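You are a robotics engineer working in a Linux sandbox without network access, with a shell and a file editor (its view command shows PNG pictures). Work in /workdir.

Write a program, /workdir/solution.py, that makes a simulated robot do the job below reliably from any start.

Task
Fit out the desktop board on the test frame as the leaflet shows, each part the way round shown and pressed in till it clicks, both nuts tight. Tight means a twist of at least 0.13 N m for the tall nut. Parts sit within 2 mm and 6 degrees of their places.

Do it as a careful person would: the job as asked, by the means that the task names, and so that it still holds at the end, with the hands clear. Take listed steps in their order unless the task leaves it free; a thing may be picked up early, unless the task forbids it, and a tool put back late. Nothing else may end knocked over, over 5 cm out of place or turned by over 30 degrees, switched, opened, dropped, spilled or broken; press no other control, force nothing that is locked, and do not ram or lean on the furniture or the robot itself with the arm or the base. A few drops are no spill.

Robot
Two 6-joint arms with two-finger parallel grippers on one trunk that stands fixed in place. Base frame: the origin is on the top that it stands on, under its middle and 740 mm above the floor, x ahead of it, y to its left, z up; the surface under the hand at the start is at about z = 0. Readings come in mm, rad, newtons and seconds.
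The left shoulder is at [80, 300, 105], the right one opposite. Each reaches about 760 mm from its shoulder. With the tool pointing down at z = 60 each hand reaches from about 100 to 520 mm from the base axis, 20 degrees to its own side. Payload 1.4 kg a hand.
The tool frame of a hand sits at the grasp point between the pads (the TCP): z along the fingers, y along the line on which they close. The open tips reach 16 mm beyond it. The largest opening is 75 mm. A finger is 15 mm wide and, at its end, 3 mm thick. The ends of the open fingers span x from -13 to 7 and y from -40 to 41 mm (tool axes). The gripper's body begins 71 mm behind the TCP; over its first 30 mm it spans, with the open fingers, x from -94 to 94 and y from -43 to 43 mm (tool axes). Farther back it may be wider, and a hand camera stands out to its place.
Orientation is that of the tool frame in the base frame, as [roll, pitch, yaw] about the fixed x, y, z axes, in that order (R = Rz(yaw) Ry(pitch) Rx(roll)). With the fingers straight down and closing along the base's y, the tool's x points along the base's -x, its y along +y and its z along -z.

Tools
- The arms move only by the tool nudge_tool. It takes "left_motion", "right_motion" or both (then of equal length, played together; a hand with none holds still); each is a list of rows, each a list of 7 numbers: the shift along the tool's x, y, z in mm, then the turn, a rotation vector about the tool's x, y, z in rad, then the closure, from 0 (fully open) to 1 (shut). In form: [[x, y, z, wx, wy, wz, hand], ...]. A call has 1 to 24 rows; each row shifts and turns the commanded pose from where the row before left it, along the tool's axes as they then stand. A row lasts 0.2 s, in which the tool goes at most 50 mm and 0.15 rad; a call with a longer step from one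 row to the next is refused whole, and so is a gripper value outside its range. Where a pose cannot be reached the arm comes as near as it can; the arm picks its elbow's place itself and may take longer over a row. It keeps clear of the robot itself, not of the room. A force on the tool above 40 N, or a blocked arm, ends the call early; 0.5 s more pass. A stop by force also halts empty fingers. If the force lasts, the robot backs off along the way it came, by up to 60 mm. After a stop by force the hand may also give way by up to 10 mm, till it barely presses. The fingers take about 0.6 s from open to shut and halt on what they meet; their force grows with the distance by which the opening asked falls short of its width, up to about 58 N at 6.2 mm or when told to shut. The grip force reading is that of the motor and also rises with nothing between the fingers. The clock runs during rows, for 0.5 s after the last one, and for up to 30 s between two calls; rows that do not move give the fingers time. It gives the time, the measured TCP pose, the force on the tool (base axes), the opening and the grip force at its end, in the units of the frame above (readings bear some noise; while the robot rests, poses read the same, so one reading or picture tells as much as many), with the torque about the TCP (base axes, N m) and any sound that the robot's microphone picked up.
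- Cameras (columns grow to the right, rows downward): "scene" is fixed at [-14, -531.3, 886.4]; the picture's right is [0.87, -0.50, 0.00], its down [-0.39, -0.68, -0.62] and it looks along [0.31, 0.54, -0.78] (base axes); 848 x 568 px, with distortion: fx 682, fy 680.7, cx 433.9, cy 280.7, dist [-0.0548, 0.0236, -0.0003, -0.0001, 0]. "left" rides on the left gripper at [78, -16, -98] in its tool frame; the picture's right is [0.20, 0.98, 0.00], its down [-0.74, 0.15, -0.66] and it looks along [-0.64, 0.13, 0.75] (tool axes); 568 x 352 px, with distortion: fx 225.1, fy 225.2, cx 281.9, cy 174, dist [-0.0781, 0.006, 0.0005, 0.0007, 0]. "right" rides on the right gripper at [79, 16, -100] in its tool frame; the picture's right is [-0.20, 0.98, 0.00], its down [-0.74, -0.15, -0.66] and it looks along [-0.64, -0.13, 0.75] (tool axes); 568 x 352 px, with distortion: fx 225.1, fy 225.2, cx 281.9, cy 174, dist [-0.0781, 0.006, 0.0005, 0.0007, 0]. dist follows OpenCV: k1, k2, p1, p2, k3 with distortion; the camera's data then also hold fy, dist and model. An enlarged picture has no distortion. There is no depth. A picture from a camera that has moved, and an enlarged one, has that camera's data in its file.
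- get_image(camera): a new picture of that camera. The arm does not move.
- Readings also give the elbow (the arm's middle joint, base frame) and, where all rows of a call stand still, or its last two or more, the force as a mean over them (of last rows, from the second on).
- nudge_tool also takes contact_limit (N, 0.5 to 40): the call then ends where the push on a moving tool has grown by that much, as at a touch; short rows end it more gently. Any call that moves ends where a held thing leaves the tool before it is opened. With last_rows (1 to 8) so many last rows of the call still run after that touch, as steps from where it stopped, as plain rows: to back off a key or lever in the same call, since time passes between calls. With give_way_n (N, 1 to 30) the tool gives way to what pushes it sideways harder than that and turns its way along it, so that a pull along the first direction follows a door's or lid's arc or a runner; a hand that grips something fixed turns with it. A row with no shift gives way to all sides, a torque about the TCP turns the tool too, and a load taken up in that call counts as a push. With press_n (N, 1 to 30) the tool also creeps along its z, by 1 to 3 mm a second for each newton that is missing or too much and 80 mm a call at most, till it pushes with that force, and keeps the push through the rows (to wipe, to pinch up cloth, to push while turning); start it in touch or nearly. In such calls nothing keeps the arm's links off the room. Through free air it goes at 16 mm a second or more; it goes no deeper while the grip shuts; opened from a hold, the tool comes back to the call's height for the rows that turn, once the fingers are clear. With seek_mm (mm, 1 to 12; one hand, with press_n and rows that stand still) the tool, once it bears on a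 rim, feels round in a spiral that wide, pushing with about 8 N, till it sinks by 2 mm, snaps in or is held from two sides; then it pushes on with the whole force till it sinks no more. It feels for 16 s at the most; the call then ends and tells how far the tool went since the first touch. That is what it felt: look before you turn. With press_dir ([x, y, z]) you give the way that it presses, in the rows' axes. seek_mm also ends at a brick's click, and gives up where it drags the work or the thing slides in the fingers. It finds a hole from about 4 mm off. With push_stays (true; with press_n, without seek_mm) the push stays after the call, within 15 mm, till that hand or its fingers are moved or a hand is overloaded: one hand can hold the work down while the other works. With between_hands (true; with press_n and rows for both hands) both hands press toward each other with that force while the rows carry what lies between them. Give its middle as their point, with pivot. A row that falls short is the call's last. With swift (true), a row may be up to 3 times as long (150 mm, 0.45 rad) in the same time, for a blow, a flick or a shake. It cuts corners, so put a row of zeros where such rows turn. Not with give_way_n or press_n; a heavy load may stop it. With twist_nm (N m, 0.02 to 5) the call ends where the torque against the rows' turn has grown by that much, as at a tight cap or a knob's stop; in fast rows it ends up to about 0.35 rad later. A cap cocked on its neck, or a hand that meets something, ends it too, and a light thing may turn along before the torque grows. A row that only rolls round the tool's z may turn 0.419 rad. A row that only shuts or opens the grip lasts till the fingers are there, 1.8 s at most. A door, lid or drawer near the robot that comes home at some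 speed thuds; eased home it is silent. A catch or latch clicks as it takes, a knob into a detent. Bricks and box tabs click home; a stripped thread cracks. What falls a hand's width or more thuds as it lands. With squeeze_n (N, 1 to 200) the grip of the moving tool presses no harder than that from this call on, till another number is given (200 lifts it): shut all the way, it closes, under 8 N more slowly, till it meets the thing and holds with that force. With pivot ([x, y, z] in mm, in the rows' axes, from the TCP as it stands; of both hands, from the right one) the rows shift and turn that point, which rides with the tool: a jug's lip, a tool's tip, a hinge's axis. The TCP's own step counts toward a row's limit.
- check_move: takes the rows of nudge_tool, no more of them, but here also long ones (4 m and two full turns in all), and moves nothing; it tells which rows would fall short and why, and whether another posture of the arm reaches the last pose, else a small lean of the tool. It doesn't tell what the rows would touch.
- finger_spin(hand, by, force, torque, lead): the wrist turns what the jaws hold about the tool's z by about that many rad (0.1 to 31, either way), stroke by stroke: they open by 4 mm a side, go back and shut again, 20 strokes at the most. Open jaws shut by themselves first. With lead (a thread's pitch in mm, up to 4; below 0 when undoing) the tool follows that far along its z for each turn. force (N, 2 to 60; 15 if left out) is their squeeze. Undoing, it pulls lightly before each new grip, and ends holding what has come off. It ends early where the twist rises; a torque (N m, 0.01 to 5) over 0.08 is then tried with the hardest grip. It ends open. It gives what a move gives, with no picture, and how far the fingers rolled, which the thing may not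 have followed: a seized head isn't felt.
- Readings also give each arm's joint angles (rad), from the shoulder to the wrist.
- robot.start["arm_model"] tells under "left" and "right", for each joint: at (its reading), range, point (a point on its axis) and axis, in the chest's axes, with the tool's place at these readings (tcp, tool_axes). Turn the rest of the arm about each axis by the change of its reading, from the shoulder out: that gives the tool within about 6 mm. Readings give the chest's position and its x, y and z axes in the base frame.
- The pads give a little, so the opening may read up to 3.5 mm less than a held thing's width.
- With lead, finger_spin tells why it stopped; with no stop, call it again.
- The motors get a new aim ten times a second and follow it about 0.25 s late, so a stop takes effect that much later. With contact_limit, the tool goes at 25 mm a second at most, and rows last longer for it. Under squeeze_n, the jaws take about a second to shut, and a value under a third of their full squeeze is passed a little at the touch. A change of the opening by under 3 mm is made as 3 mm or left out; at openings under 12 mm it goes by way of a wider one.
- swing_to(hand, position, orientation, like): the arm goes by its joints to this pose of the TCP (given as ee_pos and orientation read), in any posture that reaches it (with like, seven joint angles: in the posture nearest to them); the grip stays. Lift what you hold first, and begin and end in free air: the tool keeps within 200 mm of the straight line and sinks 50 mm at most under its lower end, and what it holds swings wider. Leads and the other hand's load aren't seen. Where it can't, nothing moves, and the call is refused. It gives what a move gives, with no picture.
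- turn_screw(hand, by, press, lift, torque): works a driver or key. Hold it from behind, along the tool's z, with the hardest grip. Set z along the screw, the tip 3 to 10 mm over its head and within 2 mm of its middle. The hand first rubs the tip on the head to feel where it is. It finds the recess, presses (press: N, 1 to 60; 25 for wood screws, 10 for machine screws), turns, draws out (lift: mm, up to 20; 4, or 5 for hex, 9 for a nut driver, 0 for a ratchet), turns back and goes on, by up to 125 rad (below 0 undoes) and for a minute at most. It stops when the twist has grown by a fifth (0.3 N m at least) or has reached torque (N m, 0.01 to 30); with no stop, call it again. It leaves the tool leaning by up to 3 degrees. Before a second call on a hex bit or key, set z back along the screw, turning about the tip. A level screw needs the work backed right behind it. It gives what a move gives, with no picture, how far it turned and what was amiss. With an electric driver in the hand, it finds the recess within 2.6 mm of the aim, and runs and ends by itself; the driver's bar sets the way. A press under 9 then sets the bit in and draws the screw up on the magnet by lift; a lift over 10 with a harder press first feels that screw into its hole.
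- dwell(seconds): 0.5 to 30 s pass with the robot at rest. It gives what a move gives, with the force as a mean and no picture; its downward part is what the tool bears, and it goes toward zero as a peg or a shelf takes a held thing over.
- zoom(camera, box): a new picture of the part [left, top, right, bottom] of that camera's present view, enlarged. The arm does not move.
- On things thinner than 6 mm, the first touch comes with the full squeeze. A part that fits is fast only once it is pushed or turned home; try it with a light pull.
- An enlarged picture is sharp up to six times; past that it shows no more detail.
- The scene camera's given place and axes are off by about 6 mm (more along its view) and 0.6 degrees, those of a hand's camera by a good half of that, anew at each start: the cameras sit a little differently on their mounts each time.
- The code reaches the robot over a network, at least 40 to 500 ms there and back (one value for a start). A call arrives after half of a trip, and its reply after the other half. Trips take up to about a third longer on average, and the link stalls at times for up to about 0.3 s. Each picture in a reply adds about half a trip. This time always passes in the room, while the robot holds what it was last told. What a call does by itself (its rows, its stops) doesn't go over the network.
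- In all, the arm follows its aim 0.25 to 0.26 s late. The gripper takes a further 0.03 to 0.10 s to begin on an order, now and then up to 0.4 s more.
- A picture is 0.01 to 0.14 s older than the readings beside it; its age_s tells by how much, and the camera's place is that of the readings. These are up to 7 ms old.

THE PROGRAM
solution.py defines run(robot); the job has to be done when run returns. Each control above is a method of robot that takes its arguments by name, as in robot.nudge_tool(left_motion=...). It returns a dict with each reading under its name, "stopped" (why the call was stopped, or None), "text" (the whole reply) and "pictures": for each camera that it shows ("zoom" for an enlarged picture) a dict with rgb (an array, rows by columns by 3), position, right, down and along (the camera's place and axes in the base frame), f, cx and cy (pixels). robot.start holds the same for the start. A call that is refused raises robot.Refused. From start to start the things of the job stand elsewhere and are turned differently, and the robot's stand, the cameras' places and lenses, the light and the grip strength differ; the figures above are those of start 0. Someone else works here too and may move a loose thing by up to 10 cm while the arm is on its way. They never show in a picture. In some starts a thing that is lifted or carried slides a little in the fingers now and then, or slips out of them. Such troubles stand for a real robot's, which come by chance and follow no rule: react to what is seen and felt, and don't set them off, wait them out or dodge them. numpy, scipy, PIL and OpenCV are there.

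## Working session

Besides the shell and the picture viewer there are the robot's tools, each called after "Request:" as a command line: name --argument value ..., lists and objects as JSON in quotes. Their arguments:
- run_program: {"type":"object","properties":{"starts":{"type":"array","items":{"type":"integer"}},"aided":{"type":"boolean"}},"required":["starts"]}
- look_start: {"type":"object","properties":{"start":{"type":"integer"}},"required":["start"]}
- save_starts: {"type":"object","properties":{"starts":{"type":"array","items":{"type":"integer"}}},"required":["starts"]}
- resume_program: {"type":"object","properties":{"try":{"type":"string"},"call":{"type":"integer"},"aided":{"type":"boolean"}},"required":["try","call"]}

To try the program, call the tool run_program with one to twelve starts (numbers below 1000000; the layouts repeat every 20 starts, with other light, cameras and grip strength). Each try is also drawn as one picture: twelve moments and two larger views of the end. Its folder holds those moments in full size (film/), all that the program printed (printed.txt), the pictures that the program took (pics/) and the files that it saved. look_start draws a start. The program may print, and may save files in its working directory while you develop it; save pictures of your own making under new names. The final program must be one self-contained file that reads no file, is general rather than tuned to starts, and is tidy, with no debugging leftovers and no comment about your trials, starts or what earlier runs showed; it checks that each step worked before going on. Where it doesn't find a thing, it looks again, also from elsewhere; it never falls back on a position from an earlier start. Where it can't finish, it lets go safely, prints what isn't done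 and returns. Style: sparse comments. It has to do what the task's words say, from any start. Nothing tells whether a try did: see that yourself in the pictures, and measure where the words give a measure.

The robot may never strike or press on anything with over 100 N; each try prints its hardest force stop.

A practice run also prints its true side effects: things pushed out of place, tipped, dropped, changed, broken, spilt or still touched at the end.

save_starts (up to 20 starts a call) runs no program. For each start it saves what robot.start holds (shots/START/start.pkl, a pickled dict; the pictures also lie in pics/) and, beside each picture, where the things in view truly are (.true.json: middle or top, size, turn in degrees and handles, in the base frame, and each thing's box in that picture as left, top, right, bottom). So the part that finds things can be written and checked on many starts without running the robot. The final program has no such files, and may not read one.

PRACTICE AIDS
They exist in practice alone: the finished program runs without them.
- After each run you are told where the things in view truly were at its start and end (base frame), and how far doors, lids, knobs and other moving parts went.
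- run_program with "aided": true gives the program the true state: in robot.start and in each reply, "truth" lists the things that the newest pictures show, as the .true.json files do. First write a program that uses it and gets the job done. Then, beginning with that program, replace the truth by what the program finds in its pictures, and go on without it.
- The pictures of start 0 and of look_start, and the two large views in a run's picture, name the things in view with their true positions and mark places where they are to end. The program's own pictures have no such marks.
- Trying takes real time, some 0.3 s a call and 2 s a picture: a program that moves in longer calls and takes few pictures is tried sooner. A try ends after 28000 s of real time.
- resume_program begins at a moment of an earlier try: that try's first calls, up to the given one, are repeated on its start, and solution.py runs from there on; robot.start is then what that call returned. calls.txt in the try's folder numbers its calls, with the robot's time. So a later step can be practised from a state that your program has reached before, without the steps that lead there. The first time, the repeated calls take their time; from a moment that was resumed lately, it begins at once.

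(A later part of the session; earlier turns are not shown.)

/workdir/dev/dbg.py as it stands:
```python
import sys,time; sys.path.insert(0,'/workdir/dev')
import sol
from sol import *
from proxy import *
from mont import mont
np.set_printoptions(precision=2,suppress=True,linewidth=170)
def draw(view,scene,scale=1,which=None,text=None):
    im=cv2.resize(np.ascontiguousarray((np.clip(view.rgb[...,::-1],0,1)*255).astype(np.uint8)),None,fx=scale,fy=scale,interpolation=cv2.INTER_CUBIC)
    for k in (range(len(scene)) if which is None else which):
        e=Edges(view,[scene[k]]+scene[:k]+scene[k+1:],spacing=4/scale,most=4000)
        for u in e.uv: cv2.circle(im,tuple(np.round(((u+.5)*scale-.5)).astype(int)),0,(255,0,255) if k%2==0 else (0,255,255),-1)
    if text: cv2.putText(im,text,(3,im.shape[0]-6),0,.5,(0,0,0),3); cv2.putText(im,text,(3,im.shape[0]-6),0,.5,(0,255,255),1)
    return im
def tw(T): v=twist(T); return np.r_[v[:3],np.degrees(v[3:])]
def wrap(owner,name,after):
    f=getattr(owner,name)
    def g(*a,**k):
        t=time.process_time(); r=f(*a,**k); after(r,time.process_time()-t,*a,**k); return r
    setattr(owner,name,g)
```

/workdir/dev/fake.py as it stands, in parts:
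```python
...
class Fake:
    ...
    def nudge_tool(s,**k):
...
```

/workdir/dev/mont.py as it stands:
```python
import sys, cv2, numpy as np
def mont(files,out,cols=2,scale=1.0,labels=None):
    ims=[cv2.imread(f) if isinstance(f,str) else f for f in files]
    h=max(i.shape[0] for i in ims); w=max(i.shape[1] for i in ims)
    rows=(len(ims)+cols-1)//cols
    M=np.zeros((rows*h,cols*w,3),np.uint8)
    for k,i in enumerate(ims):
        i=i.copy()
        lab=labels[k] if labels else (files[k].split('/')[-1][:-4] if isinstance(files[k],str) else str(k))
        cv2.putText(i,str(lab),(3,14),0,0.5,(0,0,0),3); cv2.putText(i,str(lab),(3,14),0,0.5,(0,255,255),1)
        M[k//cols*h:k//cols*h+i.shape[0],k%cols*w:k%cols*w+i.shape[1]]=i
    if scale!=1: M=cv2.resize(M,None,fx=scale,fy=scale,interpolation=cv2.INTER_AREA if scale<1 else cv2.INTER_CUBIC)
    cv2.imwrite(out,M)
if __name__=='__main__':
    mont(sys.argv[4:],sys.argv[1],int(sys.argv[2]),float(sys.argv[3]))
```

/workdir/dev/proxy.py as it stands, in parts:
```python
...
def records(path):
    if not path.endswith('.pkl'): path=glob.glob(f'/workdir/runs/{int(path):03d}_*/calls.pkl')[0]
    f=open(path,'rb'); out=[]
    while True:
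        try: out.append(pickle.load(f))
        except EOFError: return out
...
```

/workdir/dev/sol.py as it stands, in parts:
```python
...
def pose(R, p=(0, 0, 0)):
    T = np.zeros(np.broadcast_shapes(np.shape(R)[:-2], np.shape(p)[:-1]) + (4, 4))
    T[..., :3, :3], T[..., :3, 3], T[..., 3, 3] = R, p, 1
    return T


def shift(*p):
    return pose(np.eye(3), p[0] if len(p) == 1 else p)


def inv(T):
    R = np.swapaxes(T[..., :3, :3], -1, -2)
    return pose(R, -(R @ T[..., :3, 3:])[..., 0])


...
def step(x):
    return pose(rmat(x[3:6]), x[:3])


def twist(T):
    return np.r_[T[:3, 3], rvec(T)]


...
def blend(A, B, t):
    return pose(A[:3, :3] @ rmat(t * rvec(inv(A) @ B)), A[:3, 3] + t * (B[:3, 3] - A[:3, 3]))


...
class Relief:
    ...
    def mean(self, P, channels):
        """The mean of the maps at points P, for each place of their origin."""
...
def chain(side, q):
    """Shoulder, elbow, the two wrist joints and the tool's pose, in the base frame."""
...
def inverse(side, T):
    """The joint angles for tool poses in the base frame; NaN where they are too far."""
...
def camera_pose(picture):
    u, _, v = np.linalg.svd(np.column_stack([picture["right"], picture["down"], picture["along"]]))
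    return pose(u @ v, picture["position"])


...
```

```bash
cd /workdir && tail -n +5 runs/011_start0/log.txt | cut -c1-260; echo; tail -n +5 runs/011_start1/log.txt | cut -c1-260
```

```text
[57 106s] found [10, 10]
[61 129s] inspect processor e0.78 c0.67 at (-94.7 175.1 -14.5) z (-0.00 -0.00 1.00) 0.4s
[61 129s] plan processor 0.6 ['l tip(0 0 -1) z(0.0 0.0 -1.0) w37.5'] 0.1s
[62 130s]   l nudge_ 1 {} tip (-79.3 159.3 46.1) F (-2 2 -1) open 53.1  
[64 132s]   sight e0.81 a0.00 c0.78 lfix(-0.1 0.3 -0.4) 0.1s
[66 134s]   sight e0.81 a0.00 c0.74 lfix(-0.2 -0.1 -0.4) 0.1s
[68 138s]   l nudge_ 1 {} tip (-95.9 174.7 -15.4) F (-2 1 0) open 36.3  
[70 140s]   sight e0.83 a0.00 c0.71 tip(-0.3 -0.9 -0.7) z(-0.00 -0.02 -1.00) lfix(-0.2 0.0 -0.4) 0.1s
[70 140s] plan processor -0.4 ['l tip(-0 -1 -1) z(-0.0 -0.0 -1.0) w37.5'] 0.0s
[77 148s]   sight e0.81 a0.80 c0.68 seat(-1.3 0.3 8.0 -0.3 0.7 -0.7) tip(0.3 -0.7 -1.6) z(0.01 -0.00 -1.00) lfix(0.0 0.6 -0.6) rfix(0.1 0.1 -0.9) 0.5s
[82 152s]   sight e0.80 a0.80 c0.69 seat(-0.2 -1.3 5.9 -0.5 0.5 -0.2) tip(0.3 -0.7 -1.6) z(0.01 -0.00 -1.00) lfix(-0.0 0.5 -0.6) rfix(0.2 0.2 -0.9) 0.4s
[87 156s]   sight e0.81 a0.79 c0.69 seat(-0.7 0.1 4.5 -0.1 0.3 0.1) tip(0.3 -0.7 -1.6) z(0.01 -0.00 -1.00) lfix(0.2 0.8 -1.2) rfix(0.2 0.2 -0.9) 0.4s
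[92 159s]   sight e0.79 a0.81 c0.68 seat(1.7 -1.0 8.9 -0.3 -0.5 0.4) tip(0.3 -0.7 -1.6) z(0.01 -0.00 -1.00) lfix(0.4 0.9 -0.4) rfix(0.2 0.2 -1.0) 0.4s
[97 163s]   sight e0.77 a0.81 c0.67 seat(0.2 -0.3 7.4 0.2 -0.2 0.2) tip(0.3 -0.7 -1.6) z(0.01 -0.00 -1.00) lfix(0.4 0.7 -0.2) rfix(0.3 0.2 -0.9) 0.5s
[102 167s]   sight e0.82 a0.77 c0.71 seat(-0.6 -0.1 3.3 0.2 0.1 -0.2) tip(0.3 -0.7 -1.6) z(0.01 -0.00 -1.00) lfix(-0.1 0.3 -0.6) rfix(0.2 0.3 -1.0) 0.4s
[107 171s]   sight e0.80 a0.79 c0.66 seat(0.3 -0.9 5.3 -0.0 -0.1 -0.2) tip(0.3 -0.7 -1.6) z(0.01 -0.00 -1.00) lfix(-0.3 -0.2 -0.2) rfix(0.2 0.2 -1.0) 0.4s
[109 176s]   l nudge_ 2 {'contact_limit': 10} tip (7.6 -18.8 5.3) F (-4 4 -1) open 36.3  
[109 176s] TEXT left joints allow a turn about the tool's z of: [0.524, -1.222]
[113 176s]   sight e0.83 a0.78 c0.66 seat(-0.3 -0.1 2.7 -0.2 0.1 0.1) tip(0.3 -0.7 -1.6) z(0.01 -0.00 -1.00) lfix(-0.9 -0.4 -0.4) rfix(0.2 0.2 -1.0) 0.5s
[114 179s]   l nudge_ 1 {} tip (7.1 -19.0 5.2) F (-1 0 -0) open 43.6  
[119 181s]   sight e0.89 a0.80 c0.81 seat(-0.2 -0.1 0.0 0.4 -0.0 0.1) lfix(-0.8 -0.1 -0.2) rfix(0.3 0.2 -1.0) 0.5s
[124 194s] inspect cooler e0.84 c0.63 at (81.9 224.4 -21.5) z (-0.00 -0.00 1.00) 0.4s
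[124 194s] plan cooler 0.3 ['l tip(0 2 16) z(0.0 0.3 -1.0) w54'] 0.1s
[125 196s]   l nudge_ 1 {} tip (66.0 280.1 40.5) F (-3 -1 -1) open 70.3  
[128 204s]   sight e0.86 a0.95 c0.64 lfix(-0.4 0.2 -0.1) 0.1s
[130 207s]   sight e0.88 a0.97 c0.64 lfix(-0.2 0.4 -0.0) 0.1s
[132 210s]   l nudge_ 1 {} tip (82.2 222.3 -5.5) F (2 0 2) open 53.5  
[134 212s]   sight e0.82 a0.00 c0.66 tip(0.7 1.1 15.7) z(0.00 0.26 -0.97) lfix(-0.2 0.4 -0.0) 0.1s
[134 212s] plan cooler -0.7 ['l tip(1 1 16) z(0.0 0.3 -1.0) w54'] 0.0s
[136 217s] FAIL r/dev/sol.py", line 1698, in hover
    self.aim(arm.other, part, self.foot(part), lambda ways, q: 3 * (ways @ own) ** 2 + 3 * (ways[:, 2] - 0.45) ** 2)
    ~~~~~~~~^^^^^^^^^^^^^^^^^^^^^^^^^^^^^^^^^^^^^^^^^^^^^^^^^^^^^^^^^^^^^^^^^^^^^^^^^^^^^^^^^^^^^^^^^^^^^^^^^^^^^^^^
  File "/workdir/dev/sol.py", line 1579, in aim
    self.travel(arm, self.viewpoint(arm, points, near + np.array([0, 50, 110, 190]), cost, [part]))
                     ~~~~~~~~~~~~~~^^^^^^^^^^^^^^^^^^^^^^^^^^^^^^^^^^^^^^^^^^^^^^^^^^^^^^^^^^^^^^^
  File "/workdir/dev/sol.py", line 1300, in viewpoint
    raise Trouble(f"the {arm.name} camera finds no place to look from")
sol.Trouble: the right camera finds no place to look from


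[60 95s] found [10, 10]
[64 119s] inspect memory stick e0.73 c0.68 at (15.0 251.1 -22.4) z (0.02 -0.00 1.00) 0.9s
[64 119s] plan memory stick 1.2 ['l tip(0 -2 16) z(0.0 -0.3 -1.0) w6.6'] 0.2s
[65 120s]   l nudge_ 1 {} tip (72.3 186.8 40.1) F (-1 0 -0) open 22.1  
[67 122s]   sight e0.72 a0.90 c0.53 lfix(0.2 -0.9 -0.3) 0.1s
[69 124s]   sight e0.80 a0.89 c0.51 lfix(0.8 0.1 0.2) 0.1s
[71 126s]   l nudge_ 1 {} tip (14.5 247.7 -5.1) F (-3 2 0) open 6.0  
[73 128s]   sight e0.74 a0.00 c0.54 tip(1.2 -2.6 15.8) z(0.03 -0.25 -0.97) lfix(0.8 0.1 0.2) 0.1s
[73 128s] plan memory stick -0.3 ['l tip(1 -3 16) z(0.0 -0.3 -1.0) w6.6'] 0.0s
[80 136s]   sight e0.80 a0.85 c0.65 seat(-0.5 -0.7 21.9 0.1 -1.3 -0.1) tip(1.0 -2.9 15.4) z(0.01 -0.26 -0.97) lfix(-1.8 -0.5 0.5) rfix(0.4 -1.0 0.1) 0.5s
[85 138s]   sight e0.78 a0.85 c0.64 seat(1.2 -0.1 21.5 0.0 -0.7 0.2) tip(1.0 -2.9 15.4) z(0.01 -0.26 -0.97) lfix(-1.2 -0.6 0.5) rfix(0.4 -1.1 0.0) 0.4s
[90 141s]   sight e0.79 a0.85 c0.66 seat(1.1 0.1 19.7 0.1 -0.1 0.4) tip(1.0 -2.9 15.4) z(0.01 -0.26 -0.97) lfix(-1.4 -0.8 0.3) rfix(0.5 -1.1 0.1) 0.4s
[95 143s]   sight e0.80 a0.84 c0.65 seat(-1.0 1.7 16.1 0.6 0.6 0.0) tip(0.9 -2.9 15.4) z(0.01 -0.26 -0.97) lfix(-1.3 -0.2 -0.6) rfix(0.6 -1.1 -0.2) 0.4s
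[100 146s]   sight e0.81 a0.85 c0.66 seat(0.1 -0.0 20.9 -0.4 0.1 -0.2) tip(1.0 -3.0 15.4) z(0.01 -0.26 -0.97) lfix(-0.8 -0.4 0.0) rfix(0.5 -1.1 -0.0) 0.5s
[105 149s]   sight e0.80 a0.85 c0.65 seat(-0.6 1.3 16.1 0.0 0.3 -0.2) tip(0.9 -3.0 15.4) z(0.01 -0.26 -0.97) lfix(0.2 0.3 -0.3) rfix(0.5 -1.1 -0.1) 0.5s
[110 151s]   sight e0.79 a0.85 c0.65 seat(1.2 -1.8 22.0 -0.8 -0.1 -0.1) tip(1.0 -2.9 15.4) z(0.01 -0.26 -0.97) lfix(-0.4 -0.1 0.8) rfix(0.4 -1.1 -0.0) 0.4s
[112 156s]   l nudge_ 9 {'contact_limit': 10} tip (-46.3 -26.1 27.3) F (-5 10 -5) open 5.8 stopped in row 6 (left hand): the force on the tool changed by as much as was asked; the commanded pose now lies on the row's line, as far along as the tool got {'stoppe
[112 156s] TEXT left joints allow a turn about the tool's z of: [1.571, -2.618] | stopped in row 6 (left hand): the force on the tool changed by as much as was asked; the commanded pose now lies on the row's line, as far along as the tool got
[116 156s]   sight e0.81 a0.83 c0.66 seat(0.2 0.1 9.9 0.1 0.2 0.2) tip(1.0 -3.0 15.5) z(0.01 -0.26 -0.97) lfix(-0.9 -0.7 0.4) rfix(0.7 -1.0 -0.2) 0.5s
[117 159s]   l nudge_ 6 {'press_n': 8, 'press_dir': [0.25386585016784896, -0.008551269653416042, 0.9672016368624891]} tip (-46.9 -26.2 23.1) F (3 -5 7) open 5.8  
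[117 159s] TEXT left joints allow a turn about the tool's z of: [1.571, -2.618]
[121 159s]   sight e0.79 a0.81 c0.63 seat(0.2 0.1 7.2 -0.1 -0.2 0.2) tip(1.0 -3.0 15.4) z(0.01 -0.26 -0.97) lfix(-0.4 -0.8 1.3) rfix(0.6 -1.1 0.0) 0.6s
[122 162s]   l nudge_ 6 {'press_n': 16, 'press_dir': [0.25386585016784896, -0.008551269653416042, 0.9672016368624891]} tip (-47.1 -26.4 20.1) F (0 -0 13) open 5.8  
[122 162s] TEXT left joints allow a turn about the tool's z of: [1.571, -2.618]
[126 162s]   sight e0.75 a0.81 c0.64 seat(0.2 0.1 5.4 -0.7 -0.2 0.2) tip(1.0 -3.0 15.5) z(0.01 -0.26 -0.97) lfix(0.1 -0.5 2.9) rfix(0.6 -1.1 0.1) 0.5s
[127 165s]   l nudge_ 6 {'press_n': 30, 'press_dir': [0.25386585016784896, -0.008551269653416042, 0.9672016368624891]} tip (-47.9 -24.9 15.8) F (-1 2 25) open 6.0  
[127 165s] TEXT left joints allow a turn about the tool's z of: [1.571, -2.618]
[131 165s]   sight e0.51 a0.60 c0.57 seat(-0.1 0.2 0.6 -1.2 0.9 0.1) tip(0.9 -1.8 15.8) z(0.01 -0.25 -0.97) lfix(1.6 -0.5 4.6) rfix(0.7 -0.8 -0.0) 0.5s
[132 168s]   l nudge_ 1 {} tip (-47.6 -25.8 6.9) F (-1 2 20) open 22.8 stopped in row 1 (left hand): the force on the tool passed its limit at 40 N (the readings are from after the stop); the commanded pose is now the measured one {'stops so far': '1, the hard
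[133 169s]   l nudge_ 4 {} tip (-47.4 -19.0 29.7) F (-2 2 -3) open 22.8  {'stops so far': '1, the hardest at 40 N'}
[137 169s]   sight e0.51 a0.70 c0.52 seat(0.0 -0.4 5.6 -0.5 -1.9 0.4) lfix(0.2 -0.6 1.2) rfix(0.7 -1.0 -0.1) 0.5s
[138 173s]   r nudge_ 9 {} tip (-12.2 -328.5 202.8) F (-2 2 -3) open 74.9  {'stops so far': '1, the hardest at 40 N'}
[139 176s]   l nudge_ 8 {} tip (-24.9 242.9 59.4) F (5 -4 2) open 22.8  {'stops so far': '1, the hardest at 40 N'}
[141 179s]   l nudge_ 14 {} tip (-20.1 263.9 55.0) F (-1 0 0) open 22.8  {'stops so far': '1, the hardest at 40 N'}
[142 179s] inspect memory stick e0.80 c0.70 at (-37.5 250.7 -21.7) z (0.08 -0.01 1.00) 0.5s
[142 179s] plan memory stick 2.0 ['l tip(0 -2 16) z(0.0 -0.3 -1.0) w6.6'] 0.2s
[143 181s]   l nudge_ 1 {} tip (-20.9 264.9 55.0) F (-3 0 -1) open 13.0  {'stops so far': '1, the hardest at 40 N'}
[144 186s]   l nudge_ 20 {} tip (-34.9 258.4 20.7) F (2 -0 -1) open 13.0  {'stops so far': '1, the hardest at 40 N'}
[145 186s]   sight e0.70 a0.82 c0.54 lfix(0.5 0.3 -0.0) 0.1s
[146 187s]   l nudge_ 3 {} tip (-37.1 251.7 6.3) F (-1 1 1) open 13.0  {'stops so far': '1, the hardest at 40 N'}
[147 187s]   sight e0.75 a0.81 c0.51 lfix(0.6 0.3 -0.2) 0.1s
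[148 189s]   l nudge_ 3 {} tip (-36.6 249.4 -3.4) F (1 -1 1) open 13.0  {'stops so far': '1, the hardest at 40 N'}
[149 190s]   l nudge_ 1 {} tip (-35.8 248.9 -3.9) F (2 -0 3) open 6.0  {'stops so far': '1, the hardest at 40 N'}
[150 192s]   l nudge_ 6 {} tip (-35.6 249.3 24.9) F (-3 1 -2) open 6.0  {'stops so far': '1, the hardest at 40 N'}
[151 192s]   sight e0.74 a0.00 c0.55 tip(1.1 -1.4 17.6) z(0.03 -0.25 -0.97) lfix(0.7 0.3 -0.2) 0.1s
[151 192s] plan memory stick -0.5 ['l tip(1 -1 18) z(0.0 -0.3 -1.0) w6.6'] 0.0s
[152 194s]   l nudge_ 8 {} tip (-71.5 -27.5 60.4) F (-7 10 -4) open 5.8  {'stops so far': '1, the hardest at 40 N'}
[153 196s]   l nudge_ 3 {} tip (-72.2 -22.6 37.1) F (6 -8 2) open 5.8  {'stops so far': '1, the hardest at 40 N'}
[153 196s] FAIL r/dev/sol.py", line 1698, in hover
    self.aim(arm.other, part, self.foot(part), lambda ways, q: 3 * (ways @ own) ** 2 + 3 * (ways[:, 2] - 0.45) ** 2)
    ~~~~~~~~^^^^^^^^^^^^^^^^^^^^^^^^^^^^^^^^^^^^^^^^^^^^^^^^^^^^^^^^^^^^^^^^^^^^^^^^^^^^^^^^^^^^^^^^^^^^^^^^^^^^^^^^
  File "/workdir/dev/sol.py", line 1579, in aim
    self.travel(arm, self.viewpoint(arm, points, near + np.array([0, 50, 110, 190]), cost, [part]))
                     ~~~~~~~~~~~~~~^^^^^^^^^^^^^^^^^^^^^^^^^^^^^^^^^^^^^^^^^^^^^^^^^^^^^^^^^^^^^^^
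  File "/workdir/dev/sol.py", line 1300, in viewpoint
    raise Trouble(f"the {arm.name} camera finds no place to look from")
sol.Trouble: the right camera finds no place to look from
```

```bash
cd /workdir && cat > dev/trk.py <<'E'
import sys; sys.path.insert(0,'/workdir/dev')
from dbg import *
def rd(rep,h): return pose(Rotation.from_euler('xyz',rep[h+'_orientation']).as_matrix(),rep[h+'_ee_pos'])
def track(path,h,show=()):
    R=records(path); sd=1 if h=='right' else -1; C=rd(R[0][2],h); mount=inv(C)@camera_pose(R[0][2]['pictures'][h]); out=[]; t=0
    for i,(name,k,rep) in enumerate(R):
        if i==0 or 'refused' in rep: continue
        rows=k.get(h+'_motion'); C0=C
        for r in rows or []: C=C@step(np.array(r[:6]))
        if h+'_ee_pos' in rep: T=rd(rep,h); tag='move' if rows else 'other'
        elif k.get('camera')==h: T=camera_pose(list(rep['pictures'].values())[0])@inv(mount); tag='pic'
        else: continue
        t=rep.get('t',t)
        e=np.degrees(inverse(sd,T)-inverse(sd,C)); out.append((i,tag,t,C,T,e,len(rows or [])))
        if i in show: print(i,tag,len(rows or []),t,'dcmd',np.degrees(inverse(sd,C)-inverse(sd,C0)) if rows else '','err mm',T[:3,3]-C[:3,3],'deg',e)
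        if rep.get('stopped') and rows: C=T
    return out
if __name__=='__main__':
    track(glob.glob(f'/workdir/runs/{sys.argv[1]}/calls.pkl')[0],sys.argv[2],range(int(sys.argv[3]),int(sys.argv[4])))
E
python3 dev/trk.py 011_start0 left 62 120 | cut -c1-190; python3 -c "
import sys; sys.path.insert(0,'dev')
from proxy import *
R=records('/workdir/runs/011_start0/calls.pkl'); print(R[77][2].keys(),R[77][2]['text'], R[77][2]['pictures']['zoom'].keys())"
```

```text
62 move 1 130.5 dcmd [0. 0. 0. 0. 0. 0.] err mm [ 0.19 -1.34  0.86] deg [-0.05  0.26 -0.52  0.32 -0.39 -0.05]
63 move 3 132.0 dcmd [-13.7   -5.91  13.37 -12.01 -19.94 -15.6 ] err mm [ 0.82 -1.8   0.98] deg [ 0.38  0.22 -0.49  0.22  0.26  0.53]
64 pic 0 132.0 dcmd  err mm [ 0.99 -1.55  0.68] deg [ 0.3   0.32 -0.5   0.21  0.23  0.45]
65 move 3 134.2 dcmd [ 0.1   1.11  2.58 -3.55 -0.16  0.02] err mm [ 0.89 -0.36  0.46] deg [-0.    0.26 -0.37  0.24  0.13  0.41]
66 pic 0 134.2 dcmd  err mm [ 1.06 -0.56  0.41] deg [ 0.04  0.29 -0.4   0.2   0.13  0.31]
67 move 3 136.1 dcmd [ 0.28  1.15  1.66 -2.68  0.32  0.37] err mm [ 1.12 -1.    0.79] deg [-0.01  0.27 -0.47  0.24 -0.08  0.19]
68 move 1 137.9 dcmd [0. 0. 0. 0. 0. 0.] err mm [ 0.82 -1.    0.49] deg [ 0.01  0.35 -0.46  0.26 -0.13  0.09]
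69 move 6 139.9 dcmd [-0.03 -2.25 -4.91  7.14  0.   -0.03] err mm [ 1.2  -0.73 -1.2 ] deg [-0.09  0.52 -0.22 -0.14 -0.13  0.1 ]
70 pic 0 139.9 dcmd  err mm [ 1.15 -0.77 -1.23] deg [-0.06  0.53 -0.22 -0.14 -0.14 -0.01]
71 move 6 142.6 dcmd [ 14.74  45.4  -68.01  21.63  -1.1   14.48] err mm [1.12 1.75 1.57] deg [-0.16 -0.64  0.71 -0.46  0.23 -0.23]
72 move 3 144.0 dcmd [ 0.03  0.51  3.44 -3.59 -0.71  0.06] err mm [0.73 1.3  0.57] deg [-0.02  0.12 -0.38  0.4   0.42 -0.2 ]
73 other 0 148.4 dcmd  err mm [0.53 1.4  0.37] deg [-0.01  0.04 -0.19  0.29  0.42 -0.19]
74 pic 0 148.4 dcmd  err mm [0.61 1.42 0.7 ] deg [ 0.01  0.1  -0.38  0.44  0.48 -0.23]
75 pic 0 148.4 dcmd  err mm [0.6  1.42 0.59] deg [ 0.01  0.1  -0.36  0.42  0.48 -0.23]
78 move 2 152.2 dcmd [ 0.14 -0.2   0.53 -0.65  0.7   0.81] err mm [ 0.73  0.35 -0.23] deg [-0.12  0.47 -0.74  0.5  -0.16 -0.46]
79 pic 0 152.2 dcmd  err mm [ 0.53  0.4  -0.1 ] deg [-0.12  0.41 -0.66  0.46 -0.22 -0.56]
80 pic 0 152.2 dcmd  err mm [ 0.53  0.4  -0.1 ] deg [-0.12  0.41 -0.66  0.46 -0.22 -0.56]
83 move 2 155.8 dcmd [ 0.13 -0.33  0.33 -0.05  0.72  0.33] err mm [-0.08  0.29 -1.87] deg [-0.16  0.27  0.03 -0.06 -0.45 -0.43]
84 pic 0 155.8 dcmd  err mm [-0.25  0.24 -1.71] deg [-0.14  0.22  0.07 -0.07 -0.45 -0.46]
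85 pic 0 155.8 dcmd  err mm [-0.25  0.24 -1.61] deg [-0.14  0.22  0.05 -0.05 -0.45 -0.46]
88 move 2 159.4 dcmd [ 0.07  0.11 -0.72  0.51  0.28 -0.08] err mm [ 1.05 -0.86 -0.01] deg [-0.11  0.17 -0.28 -0.07 -0.26  0.03]
89 pic 0 159.4 dcmd  err mm [ 1.14 -0.77 -0.03] deg [-0.13  0.19 -0.31 -0.06 -0.28 -0.06]
90 pic 0 159.4 dcmd  err mm [ 1.14 -0.77 -0.03] deg [-0.13  0.19 -0.31 -0.06 -0.28 -0.06]
93 move 2 163.0 dcmd [ 0.03  0.2   0.27  0.09 -0.15 -0.39] err mm [ 1.26 -0.98  0.6 ] deg [-0.04  0.37 -0.79  0.33  0.01  0.26]
94 pic 0 163.0 dcmd  err mm [ 1.26 -0.93  0.52] deg [-0.04  0.37 -0.77  0.31 -0.02  0.16]
95 pic 0 163.0 dcmd  err mm [ 1.26 -0.93  0.53] deg [-0.04  0.36 -0.77  0.31 -0.02  0.16]
98 move 3 167.0 dcmd [-0.12 -0.18  1.1  -0.95 -0.3  -0.28] err mm [ 0.98 -0.92 -0.02] deg [ 0.02  0.41 -0.74  0.32  0.1   0.2 ]
99 pic 0 167.0 dcmd  err mm [ 1.13 -0.73  0.02] deg [-0.    0.34 -0.63  0.22  0.09  0.06]
100 pic 0 167.0 dcmd  err mm [ 1.13 -0.73  0.12] deg [-0.    0.34 -0.65  0.24  0.09  0.06]
103 move 2 170.7 dcmd [-0.08 -0.21  0.17 -0.18 -0.03  0.08] err mm [ 1.6  -1.34  0.95] deg [ 0.01  0.63 -1.35  0.66  0.07 -0.03]
104 pic 0 170.7 dcmd  err mm [ 1.7 -1.1  0.9] deg [-0.    0.57 -1.23  0.59  0.11 -0.01]
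105 pic 0 170.7 dcmd  err mm [ 1.71 -1.11  0.9 ] deg [-0.    0.57 -1.23  0.58  0.11 -0.01]
108 move 2 174.4 dcmd [-0.08 -0.21  0.65 -0.36 -0.04  0.1 ] err mm [ 0.82 -0.95 -0.13] deg [ 0.08  0.83 -1.42  0.89  0.19  0.03]
109 move 2 175.6 dcmd [-0.08 -0.27  0.74 -0.85 -0.07 -0.04] err mm [ 1.13 -0.93  0.94] deg [ 0.    0.64 -1.33  0.82  0.06  0.07]
110 pic 0 175.6 dcmd  err mm [ 1.17 -0.74  0.93] deg [-0.02  0.52 -1.12  0.66  0.04  0.02]
111 pic 0 175.6 dcmd  err mm [ 1.18 -0.74  0.93] deg [-0.02  0.52 -1.12  0.66  0.04  0.02]
114 move 1 179.3 dcmd [0. 0. 0. 0. 0. 0.] err mm [ 1.23 -0.93  1.04] deg [ 0.02  0.54 -1.2   0.7   0.13  0.09]
115 move 4 181.0 dcmd [-0.04  0.53 -7.3   6.78 -0.   -0.04] err mm [ 0.64 -0.72  0.71] deg [ 0.06 -0.01 -0.19 -0.06  0.15  0.12]
116 pic 0 181.0 dcmd  err mm [ 0.8  -0.75  0.71] deg [ 0.02  0.06 -0.29 -0.01  0.07  0.05]
117 pic 0 181.0 dcmd  err mm [ 0.8  -0.76  0.72] deg [ 0.02  0.05 -0.29 -0.02  0.07  0.05]
dict_keys(['stopped', 'text', '5.63 times; it has an f, cx and cy of its own', 'pictures']) 5.63 times; it has an f, cx and cy of its own dict_keys(['position', 'right', 'down', 'along', 'f', 'cx', 'cy', 'age_s', 'rgb'])
```

```bash
cd /workdir && cat > dev/exp2.py <<'E'
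import sys; sys.path.insert(0,'/workdir/dev')
from trk import *
def run(robot):
    robot=Log(robot); C=rd(robot.start,'left'); f=open('log.txt','w')
    def go(Ts,tag,**k):
        nonlocal C
        P=[C]+list(Ts); rows=[[*map(float,twist(inv(A)@B)),0.] for A,B in zip(P,P[1:])]; C=P[-1]
        rep=robot.nudge_tool(left_motion=rows,**k); return show(rep,tag)
    def show(rep,tag):
        T=rd(rep,'left'); print(tag,rep['t'],T[:3,3]-C[:3,3],np.degrees(inverse(-1,T)-inverse(-1,C)),np.round(rep['left_force']),file=f,flush=True); return T
    G=pose(ry(PI),(340,60,110)); S=C
    go([blend(S,G,k/8) for k in range(1,9)],'arrive')
    for k in range(6): go([C],'still')
    for k in range(3): show(robot.dwell(seconds=2),'dwell')
    for k in range(2): go([C]*10,'still10')
    for d,n in((EX,'x'),(EY,'y'),(EZ,'z')):
        for s in(1,-1):
            for k in range(6): go([shift(.5*s*d)@C],f'{n}{s:+d}')
    for k in range(4):
        go([shift(0,0,z)@G for z in(4,8)],'up'); go([shift(0,0,z)@G for z in(6,4,2,0)],'down')
    q=inverse(-1,G)
    for amp in(.5,1,1,1,2,2):
        go([shift(5,5,5)@G],'off')
        go([chain(-1,q+np.radians(amp)*(-1)**k*(1-k/7)*np.array([.5,.5,-.7,1,1,1]))[-1] for k in range(8)],f'dither{amp}')
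    for k in range(4):
        go([shift(np.array([5,5,5])*(-1)**k)@G],'off'); go([G]*6,'rest6')
E
cat > solution.py <<'E'
import sys,os; sys.path.insert(0,'/workdir/dev')
from exp2 import run
E
```

```text
(no output)
```

Request:
run_program --starts '[0]'

```text
start 0: the program ran to its end; ended at 104 s after 76 calls; force stops 0; side effects: none; picture: runs/012_start0/film.png
truly, at the start (base frame, mm): desktop processor middle [260.0, 175.0, 18.0], turned -90.0 degrees; finned cooler middle [437.0, 224.0, 25.0], turned -105.0 degrees; tall nut middle [234.0, 278.0, 15.0], turned 146.0 degrees; tall nut middle [206.0, 213.0, 14.0], turned 144.0 degrees; cooler fan middle [417.0, 329.0, 16.0], turned 103.0 degrees; red memory stick middle [370.0, 250.0, 24.0], turned -90.0 degrees; red memory stick middle [320.0, 250.0, 24.0], turned -90.0 degrees; graphics card middle [298.0, -214.0, 18.0], turned -90.0 degrees; red test card middle [413.0, -250.0, 36.0], turned -90.0 degrees; power module middle [439.0, -353.0, 14.0], turned -85.0 degrees; beeper middle [387.0, -282.0, 14.0], turned -78.0 degrees; yellow boot stick middle [285.0, -315.0, 32.0], turned -90.0 degrees; rumpled work t-shirt middle [592.0, -207.0, 44.0], its own corners (two of the hem, then the upper outer ends) [[498.0, -215.0, 3.0], [602.0, -189.0, 2.0], [511.0, -336.0, 12.0], [523.0, -148.0, 1.0]], the middle of its top edge [702.0, -239.0, 5.0], 12% lying open; desktop leaflet middle [625.0, 147.0, 133.0], turned -89.0 degrees; folded work t-shirt middle [394.0, -589.0, 29.0], turned -89.0 degrees; folded work t-shirt middle [411.0, -584.0, 9.0], turned -91.0 degrees
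truly, at the end (base frame, mm): desktop processor middle [260.0, 175.0, 18.0], turned -90.0 degrees; finned cooler middle [437.0, 224.0, 25.0], turned -105.0 degrees; tall nut middle [234.0, 278.0, 15.0], turned 146.0 degrees; tall nut middle [206.0, 213.0, 14.0], turned 144.0 degrees; cooler fan middle [417.0, 329.0, 16.0], turned 103.0 degrees; red memory stick middle [370.0, 250.0, 24.0], turned -90.0 degrees; red memory stick middle [320.0, 250.0, 24.0], turned -90.0 degrees; graphics card middle [298.0, -214.0, 18.0], turned -90.0 degrees; red test card middle [413.0, -250.0, 36.0], turned -90.0 degrees; power module middle [439.0, -353.0, 14.0], turned -85.0 degrees; beeper middle [387.0, -282.0, 14.0], turned -78.0 degrees; yellow boot stick middle [285.0, -315.0, 32.0], turned -90.0 degrees; test frame middle [355.0, 0.0, 29.0], turned -90.0 degrees; green work board middle [345.0, 0.0, 11.0], turned -90.0 degrees; rumpled work t-shirt middle [592.0, -207.0, 44.0], its own corners (two of the hem, then the upper outer ends) [[498.0, -215.0, 3.0], [602.0, -189.0, 2.0], [511.0, -336.0, 12.0], [523.0, -148.0, 1.0]], the middle of its top edge [702.0, -239.0, 5.0], 12% lying open; desktop leaflet middle [625.0, 147.0, 133.0], turned -89.0 degrees
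```

```bash
cd /workdir && sed 's/  */ /g' runs/012_start0/log.txt | sed 's/\[[^]]*\]$//'
```

```text
arrive 2.5 [-0.2 -1.8 0. ] [ 0.16 0.1 -0.15 -0.11 -0.21 -0.11] 
still 3.6 [ 0. -1.8 0.3] [ 0.14 0.15 -0.29 -0.01 -0.21 -0.12] 
still 4.6 [ 0. -1.8 0.3] [ 0.14 0.15 -0.29 -0.01 -0.21 -0.12] 
still 5.7 [ 0.1 -1.8 0.3] [ 0.08 0.06 -0.16 -0.16 -0.35 -0.24] 
still 6.7 [ 0.1 -1.8 0.3] [ 0.08 0.06 -0.16 -0.16 -0.35 -0.24] 
still 7.7 [ 0.1 -1.8 0.3] [ 0.08 0.06 -0.16 -0.16 -0.35 -0.24] 
still 8.7 [ 0.1 -1.9 0.3] [ 0.09 0.08 -0.19 -0.15 -0.35 -0.23] 
dwell 11.6 [ 0.2 -1.9 0.3] [ 0.12 0.17 -0.33 -0.03 -0.26 -0.2 ] 
dwell 14.4 [ 0.2 -1.9 0.3] [ 0.12 0.17 -0.33 -0.03 -0.26 -0.2 ] 
dwell 17.2 [ 0.2 -1.9 0.3] [ 0.12 0.17 -0.33 -0.03 -0.26 -0.2 ] 
still10 20.0 [ 0.3 -1.9 0.3] [ 0.11 0.19 -0.36 -0.02 -0.26 -0.21] 
still10 22.8 [ 0.3 -1.9 0.2] [ 0.1 0.18 -0.32 -0.05 -0.26 -0.1 ] 
x+1 23.8 [-0.1 -1.9 -0.3] [ 0.14 0.09 -0.06 -0.21 -0.26 -0.07] 
x+1 24.9 [ 0.2 -1.5 0.4] [ 0.06 0.09 -0.23 -0.05 -0.26 -0.09] 
x+1 25.9 [-0.2 -1.5 0.5] [ 0.09 0.01 -0.13 -0.07 -0.26 -0.05] 
x+1 26.9 [-0.7 -1.5 0.5] [ 0.14 -0.1 0.03 -0.13 -0.26 -0.01] 
x+1 27.9 [ 0. -1.4 0.5] [ 0.04 0.14 -0.3 0.07 -0.33 -0.11] 
x+1 29.0 [ 0. -1.1 0.2] [-0.01 0.07 -0.13 -0.03 -0.33 -0.04] 
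x-1 30.0 [ 0. -1.2 0.2] [ 0.04 0.16 -0.27 0.08 -0.23 0.01] 
x-1 31.0 [ 0.5 -1.1 0.1] [-0.01 0.25 -0.38 0.1 -0.23 -0.04] 
x-1 32.0 [ 0.3 -1.6 0. ] [ 0.07 0.3 -0.43 0.11 -0.23 -0.07] 
x-1 33.0 [ 0.2 -1.2 -0.5] [ 0.03 0.42 -0.48 0.23 -0.24 -0.06] 
x-1 34.1 [ 0.6 -1.2 -0.5] [-0.01 0.5 -0.61 0.28 -0.24 -0.1 ] 
x-1 35.1 [-0.1 -1.3 -0.5] [ 0.07 0.39 -0.42 0.21 -0.24 -0.13] 
y+1 36.1 [-0.3 -0.8 -0.6] [ 0.02 0.39 -0.38 0.3 -0.27 -0.08] 
y+1 37.1 [-0.5 -1.1 -0.2] [ 0.12 0.34 -0.43 0.33 -0.14 0.03] 
y+1 38.2 [-0.5 -1.6 -0.2] [ 0.17 0.42 -0.54 0.37 -0.14 0.08] 
y+1 39.2 [-0.6 -0.9 -0.2] [ 0.05 0.34 -0.4 0.36 -0.26 0.01] 
y+1 40.2 [-0.5 -1.5 -0.2] [ 0.11 0.45 -0.57 0.42 -0.26 0.07] 
y+1 41.3 [-0.2 -1.3 0. ] [ 0.05 0.47 -0.64 0.48 -0.26 0.14] 
y-1 42.3 [-0.2 -0.7 0. ] [-0.02 0.38 -0.5 0.43 -0.26 0.07] 
y-1 43.3 [-0.5 -0.8 -0.1] [ 0.03 0.35 -0.43 0.39 -0.26 -0.01] 
y-1 44.4 [-0.5 -0.3 0. ] [-0.03 0.27 -0.34 0.37 -0.26 -0.06] 
y-1 45.4 [-0.8 -0.4 -0.1] [ 0.01 0.22 -0.24 0.32 -0.27 -0.03] 
y-1 46.4 [-0.8 0.1 -0.1] [-0.05 0.14 -0.13 0.28 -0.27 -0.08] 
y-1 47.5 [-1.2 -0.4 0.2] [ 0.05 0.01 -0.02 0.18 -0.24 -0.04] 
z+1 48.5 [-1.1 -0.4 -0.2] [ 0.06 0.04 0.03 0.1 -0.24 -0.15] 
z+1 49.5 [-0.1 -1. 1. ] [ 0.03 0.13 -0.4 0.25 -0.23 -0.06] 
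z+1 50.6 [ 0. -1. 0.5] [ 0.03 0.14 -0.31 0.14 -0.23 -0.07] 
z+1 51.6 [ 0. -1. 0.] [ 0.05 0.03 -0.05 -0.11 -0.17 -0.04] 
z+1 52.6 [ 0. -1.4 0. ] [ 0.11 0.11 -0.17 -0.07 -0.17 -0.1 ] 
z+1 53.7 [ 0.2 -1. -0.3] [ 0.01 0.17 -0.17 -0.03 -0.23 -0.08] 
z-1 54.7 [ 0.1 -1. 0.2] [ 0.02 0.16 -0.26 0.08 -0.23 -0.07] 
z-1 55.7 [ 0.1 -1. 0.7] [ 0.02 0.17 -0.39 0.2 -0.23 -0.07] 
z-1 56.7 [ 0.4 -0.8 0.9] [-0.03 0.2 -0.49 0.26 -0.23 -0.12] 
z-1 57.7 [ 0.1 -1.2 1.3] [ 0.05 0.22 -0.62 0.36 -0.23 -0.16] 
z-1 58.8 [-0.2 -0.8 0.8] [ 0.01 0.12 -0.34 0.23 -0.27 -0.09] 
z-1 59.8 [-0.8 -0.8 0.2] [ 0.1 0.07 -0.13 0.14 -0.18 -0.1 ] 
up 61.0 [ 0. -0.9 0.8] [ 0.04 0.04 -0.24 0.08 -0.17 -0.05] 
down 62.6 [-0.8 -0.8 0.3] [ 0.07 0.31 -0.47 0.46 -0.27 -0.14] 
up 63.9 [ 0.3 -1.5 0.8] [ 0.1 0.21 -0.51 0.17 -0.17 -0.11] 
down 65.5 [-0.2 -0.6 -0.3] [-0.02 0.38 -0.44 0.36 -0.27 -0.11] 
up 66.7 [ 0.1 -1.4 0.6] [ 0.06 0.23 -0.48 0.21 -0.23 -0.03] 
down 68.4 [-0.2 -1.1 -0.4] [ 0.09 0.4 -0.46 0.31 -0.15 -0. ] 
up 69.6 [-0.7 -0.8 -1.5] [ 0.09 0.04 0.31 -0.27 -0.18 -0.01] 
down 71.2 [-0.5 -0.4 0. ] [ 0.03 0.23 -0.3 0.31 -0.15 -0.06] 
off 72.3 [ 0. -2.2 0.2] [ 0.17 0.19 -0.33 0.02 -0.17 0.37] 
dither0.5 74.7 [ 0.9 -0.1 -0.3] [-0.08 0.33 -0.42 0.23 0. 0.13] 
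off 75.7 [ 1.1 -0.8 0.2] [-0.01 0.06 -0.17 -0.12 0.06 0.37] 
dither1 78.2 [ 0.3 -0.6 -0.4] [ 0.07 0.2 -0.21 0.07 0.07 0.16] 
off 79.2 [ 0.2 -0.1 0.5] [ 0. -0.22 0.18 -0.2 0.06 0.21] 
dither1 81.6 [ 0.3 0.3 -0. ] [-0.06 0.01 -0.01 -0.01 -0.02 -0.1 ] 
off 82.7 [ 1.1 -0.8 0. ] [-0.03 -0. -0.04 -0.27 -0.03 0.18] 
dither1 85.1 [ 0.5 -0.3 0.2] [ 0.02 0.04 -0.13 -0.02 0.05 -0.02] 
off 86.1 [ 1.1 -0.9 0.3] [ 0.04 0.06 -0.21 -0.14 0.09 0.13] 
dither2 88.5 [ 0.4 -0.8 0.1] [ 0.02 0.23 -0.36 0.16 -0.06 0.12] 
off 89.6 [ 0.2 -2.2 0.6] [ 0.21 0.2 -0.46 0.12 -0.01 0.53] 
dither2 92.0 [ 0. 0.6 -0.7] [-0.02 0.3 -0.26 0.33 0.12 -0.04] 
off 93.0 [ 0.4 -0.7 0.3] [ 0.07 0.03 -0.14 -0.01 0.12 0.39] 
rest6 95.1 [ 0.2 0.4 -0.5] [-0. 0.39 -0.44 0.42 0.12 -0.1 ] 
off 96.1 [ 0. -0.3 -1.4] [ 0.09 0.45 -0.32 0.25 0.11 -0. ] 
rest6 98.1 [ 0.6 -1.6 0. ] [ 0.17 0.22 -0.37 0.03 0.13 0.37] 
off 99.2 [ 0.4 -1.6 0.7] [ 0.18 0.18 -0.47 0.17 0.13 0.5 ] 
rest6 101.2 [-0.3 0.6 -0.8] [ 0.03 0.2 -0.09 0.22 0.16 -0.06] 
off 102.2 [-0.2 0.1 -0.9] [ 0.08 0.3 -0.22 0.25 0.15 -0.02] 
rest6 104.3 [ 0.2 -0.7 0.2] [ 0.1 0.08 -0.19 0.07 0.14 0.36] 
```

```bash
cd /workdir && python3 dev/trk.py 011_start1 left 73 114 | grep -v other | awk '/move/||(++k%2==0)' | cut -c1-190 | sed 's/  */ /g'; python3 -c "
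import sys; sys.path.insert(0,'dev')
from dbg import *
R=records('/workdir/runs/011_start1/calls.pkl')
for i in (81,86,91,96,101,106,111): print(np.round(R[i][1]['left_motion'],3).tolist(),R[i][2]['left_ee_pos'],R[i][2]['left_joint angles'])"
```

```text
74 move 9 131.4 dcmd [ 35.21 34.8 -62.75 18.58 8.41 34.96] err mm [ 0.88 -0.01 0.95] deg [-0.14 -0.02 -0.17 0.04 -0.21 -0.31]
75 move 3 132.6 dcmd [-0.29 -0.95 6.51 -4.98 0.07 -0.07] err mm [-1.04 0.46 -0.89] deg [-0.01 0.05 0.1 0.15 -0.27 -0.13]
77 pic 0 135.7 dcmd err mm [ 1.71 -0.67 -0.06] deg [-0.19 0.39 -0.69 0.2 -0.23 -0.34]
81 move 2 138.2 dcmd [-0.57 0.82 -1.11 0.84 -1.23 -0.21] err mm [ 0.43 -0.95 1.75] deg [ 0.13 0.02 -0.44 0.09 0.34 0.04]
82 pic 0 138.2 dcmd err mm [ 1.98 -0.74 1.36] deg [-0.03 0.06 -0.41 -0.07 0.32 -0.11]
86 move 2 140.6 dcmd [-0.13 0.29 -0.22 0.29 -0.68 -0.24] err mm [ 1.52 -0.98 1.76] deg [ 0.04 0.43 -1.19 0.48 0.47 0.3 ]
87 pic 0 140.6 dcmd err mm [ 3.24 -0.57 1.22] deg [-0.16 0.4 -1.01 0.23 0.42 0.11]
91 move 2 143.0 dcmd [ 0.07 -0.33 0.53 -0.23 -0.16 -0.25] err mm [ 0.11 -0.08 -1.34] deg [ 0.04 0.57 -0.75 0.47 0.21 0.27]
92 pic 0 143.0 dcmd err mm [ 2.29 0.29 -1.66] deg [-0.21 0.9 -1.27 0.69 0.12 0.01]
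96 move 3 145.8 dcmd [ 0.08 -0.48 0.02 -0.35 0.2 0.02] err mm [-0.14 0.62 -1.73] deg [-0.03 0.24 -0.06 0.16 -0.02 0.07]
97 pic 0 145.8 dcmd err mm [ 2.06 0.63 -1.69] deg [-0.25 0.29 -0.14 -0.02 -0.05 -0.18]
101 move 3 148.6 dcmd [ 0.14 0.17 0.44 -0.41 0.38 0.28] err mm [-1.1 0.91 -1.89] deg [-0.03 -0.16 0.71 -0.21 -0.29 -0.21]
102 pic 0 148.6 dcmd err mm [ 0.61 1.23 -2.51] deg [-0.24 -0.08 0.71 -0.34 -0.39 -0.43]
106 move 2 151.0 dcmd [ 0.11 0.43 -1.08 0.47 0.29 0.25] err mm [ 0.26 -0.41 1.66] deg [-0.19 -0.3 0.19 -0.21 -0.6 -0.28]
107 pic 0 151.0 dcmd err mm [2.27 0.2 0.89] deg [-0.41 -0.26 0.3 -0.39 -0.63 -0.55]
111 move 3 153.6 dcmd [ 0.12 0.23 0.57 -0.06 0.31 0.11] err mm [-0.46 -0.02 -0.27] deg [-0.06 0.01 0.05 0.02 -0.35 -0.17]
112 move 9 155.5 dcmd [-0.35 -1.36 6.01 -5.1 -0.26 -0.39] err mm [-1.79 -0.08 9.83] deg [ 0.12 0.59 -3.33 2.92 -0.17 0.14]
113 pic 0 155.5 dcmd err mm [ 1.93 0.75 -0.74] deg [-0.23 -0.08 0.32 -0.32 -0.02 -0.18]
[[1.169, 1.167, 1.49, 0.021, -0.001, -0.007, 1.0], [0.0, 0.0, 0.0, 0.0, 0.0, 0.0, 1.0]] [308.7, -118.0, 83.6] [1.028, 0.883, 0.0, 0.705, 1.325, 1.433, -0.469]
[[0.545, -0.843, 1.333, 0.013, 0.0, 0.001, 1.0], [0.0, 0.0, 0.0, 0.0, 0.0, 0.0, 1.0]] [308.9, -117.9, 82.2] [1.025, 0.895, 0.0, 0.689, 1.335, 1.424, -0.469]
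[[-0.011, -1.095, -0.272, 0.003, -0.002, 0.006, 1.0], [0.0, 0.0, 0.0, 0.0, 0.0, 0.0, 1.0]] [306.4, -117.0, 79.4] [1.025, 0.895, 0.0, 0.7, 1.337, 1.415, -0.476]
[[-1.201, 0.268, -1.699, -0.005, -0.005, 0.002, 1.0], [-1.21, 0.277, -1.692, -0.005, -0.005, 0.002, 1.0], [0.0, 0.0, 0.0, 0.0, 0.0, 0.0, 1.0]] [306.9, -117.7, 82.9] [1.026, 0.88, 0.0, 0.717, 1.321, 1.415, -0.478]
[[0.363, -0.025, 1.634, -0.002, 0.003, -0.002, 1.0], [0.358, -0.028, 1.635, -0.002, 0.003, -0.002, 1.0], [0.0, 0.0, 0.0, 0.0, 0.0, 0.0, 1.0]] [305.8, -117.6, 79.4] [1.028, 0.876, 0.0, 0.738, 1.307, 1.417, -0.478]
[[-1.614, 0.344, -0.963, -0.005, -0.0, -0.002, 1.0], [0.0, 0.0, 0.0, 0.0, 0.0, 0.0, 1.0]] [307.6, -120.2, 84.3] [1.026, 0.88, 0.0, 0.712, 1.316, 1.417, -0.476]
[[1.303, -0.459, 1.97, 0.001, 0.007, -0.001, 1.0], [1.29, -0.457, 1.979, 0.001, 0.007, -0.001, 1.0], [0.0, 0.0, 0.0, 0.0, 0.0, 0.0, 1.0]] [305.8, -118.4, 77.9] [1.031, 0.887, 0.0, 0.721, 1.318, 1.428, -0.471]
```

```bash
cd /workdir && cat > dev/exp2.py <<'E'
import sys,os; sys.path.insert(0,'/workdir/dev')
from trk import *
def run(robot):
    n=int(os.getcwd().split('start')[-1]); ch=np.random.default_rng(n)
    robot=Log(robot); C=rd(robot.start,'left'); out=[]
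    def go(Ts,tag,**k):
        nonlocal C
        P=[C]+list(Ts); rows=[[*map(float,twist(inv(A)@B)),0.] for A,B in zip(P,P[1:])]; C=P[-1]
        rep=robot.nudge_tool(left_motion=rows,**k); out.append((tag,C,rd(rep,'left'),np.delete(rep['left_joint angles'],2)))
    G=[pose(ry(PI),(340,60,110)),pose(rx(-.26)@ry(PI)@rz(0),(306,-118,110)),pose(ry(PI),(340,60,110))][n]; S=C
    go([blend(S,G,k/12) for k in range(1,13)],'arrive')
    if n==2:
        for k in range(400):
            go([shift(ch.normal(0,1,3)*ch.choice([0,.3,1,2]))@blend(C,G,.15)],'rand')
    else:
      for trial in range(10):
        for tag in 'plain slow6 slow16 dith.5 dith1 dith1x16 circle down'.split():
            O=shift(ch.normal(0,3,3))@G; T=shift(ch.normal(0,2,3))@G; q=inverse(-1,T); go([O],'off')
            if tag=='plain': P=[T]
            elif tag[:4]=='slow': m=int(tag[4:]); P=[blend(O,T,k/m) for k in range(1,m+1)]
            elif tag[:4]=='dith':
                amp,m={'dith.5':(.5,8),'dith1':(1,8),'dith1x16':(1,16)}[tag]
                P=[chain(-1,q+np.radians(amp)*(-1)**(k//(m//8))*(1-k/(m-1))*np.array([.5,.5,-.7,1,1,1]))[-1] for k in range(m)]
            elif tag=='circle': P=[shift(3*(1-k/15)*np.array([np.cos(k*PI/3),np.sin(k*PI/3),0]))@T for k in range(16)]
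            else: go([shift(0,0,12)@T],'off'); P=[shift(0,0,z)@T for z in np.linspace(10.5,0,8)]
            go(P,tag)
    pickle.dump(out,open('out.pkl','wb'))
E
cat > /tmp/f.py <<'E'
import sys; sys.path.insert(0,'/workdir/dev')
from trk import *
for s in (0,1,2):
  o=track(f'/workdir/runs/011_start{s}/calls.pkl','left')
  D=np.array([tw(inv(a[4])@b[4]) for a,b in zip(o,o[1:]) if a[1]=='move' and b[1]=='pic' and b[0]==a[0]+1]); print(len(D),D.mean(0),D.std(0))
R=records('/workdir/runs/011_start1/calls.pkl'); p=R[0][2]['pictures']['left']; print({k:v for k,v in p.items() if k!='rgb'},R[0][2]['left_ee_pos'],R[0][2]['left_orientation'])
D=np.array([tw(inv(rd(r[2],'left'))@chain(-1,np.delete(r[2]['left_joint angles'],2))[-1]) for r in R if 'left_ee_pos' in r[2]]); print(D.mean(0),D.std(0),D[0])
E
python3 /tmp/f.py
```

```text
30 [ 0.37 -0.28 -0.12  0.02 -0.05  0.05] [0.79 0.62 0.49 0.09 0.07 0.08]
34 [ 0.56  1.41  0.51 -0.07 -0.06 -0.  ] [0.42 0.67 0.31 0.06 0.07 0.05]
58 [ 0.57  0.77  0.3   0.02  0.09 -0.07] [0.54 0.55 0.33 0.09 0.07 0.08]
{'position': array([320.2, 280.2, 233.7]), 'right': array([-0.21,  0.98, -0.01]), 'down': array([0.74, 0.16, 0.66]), 'along': array([ 0.64,  0.13, -0.75]), 'f': 225.1, 'cx': 281.9, 'cy': 174.0, 'fy': 225.2, 'dist': array([-0.08,  0.01,  0.  ,  0.  ,  0.  ]), 'model': 'radial', 'age_s': 0.026} [398.4, 297.3, 135.1] [-3.138, 0.004, -3.136]
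[ 0.   -0.08  0.06  0.    0.01 -0.01] [0.23 0.22 0.3  0.05 0.06 0.06] [-0.01 -0.06  0.07  0.01  0.08  0.03]
```

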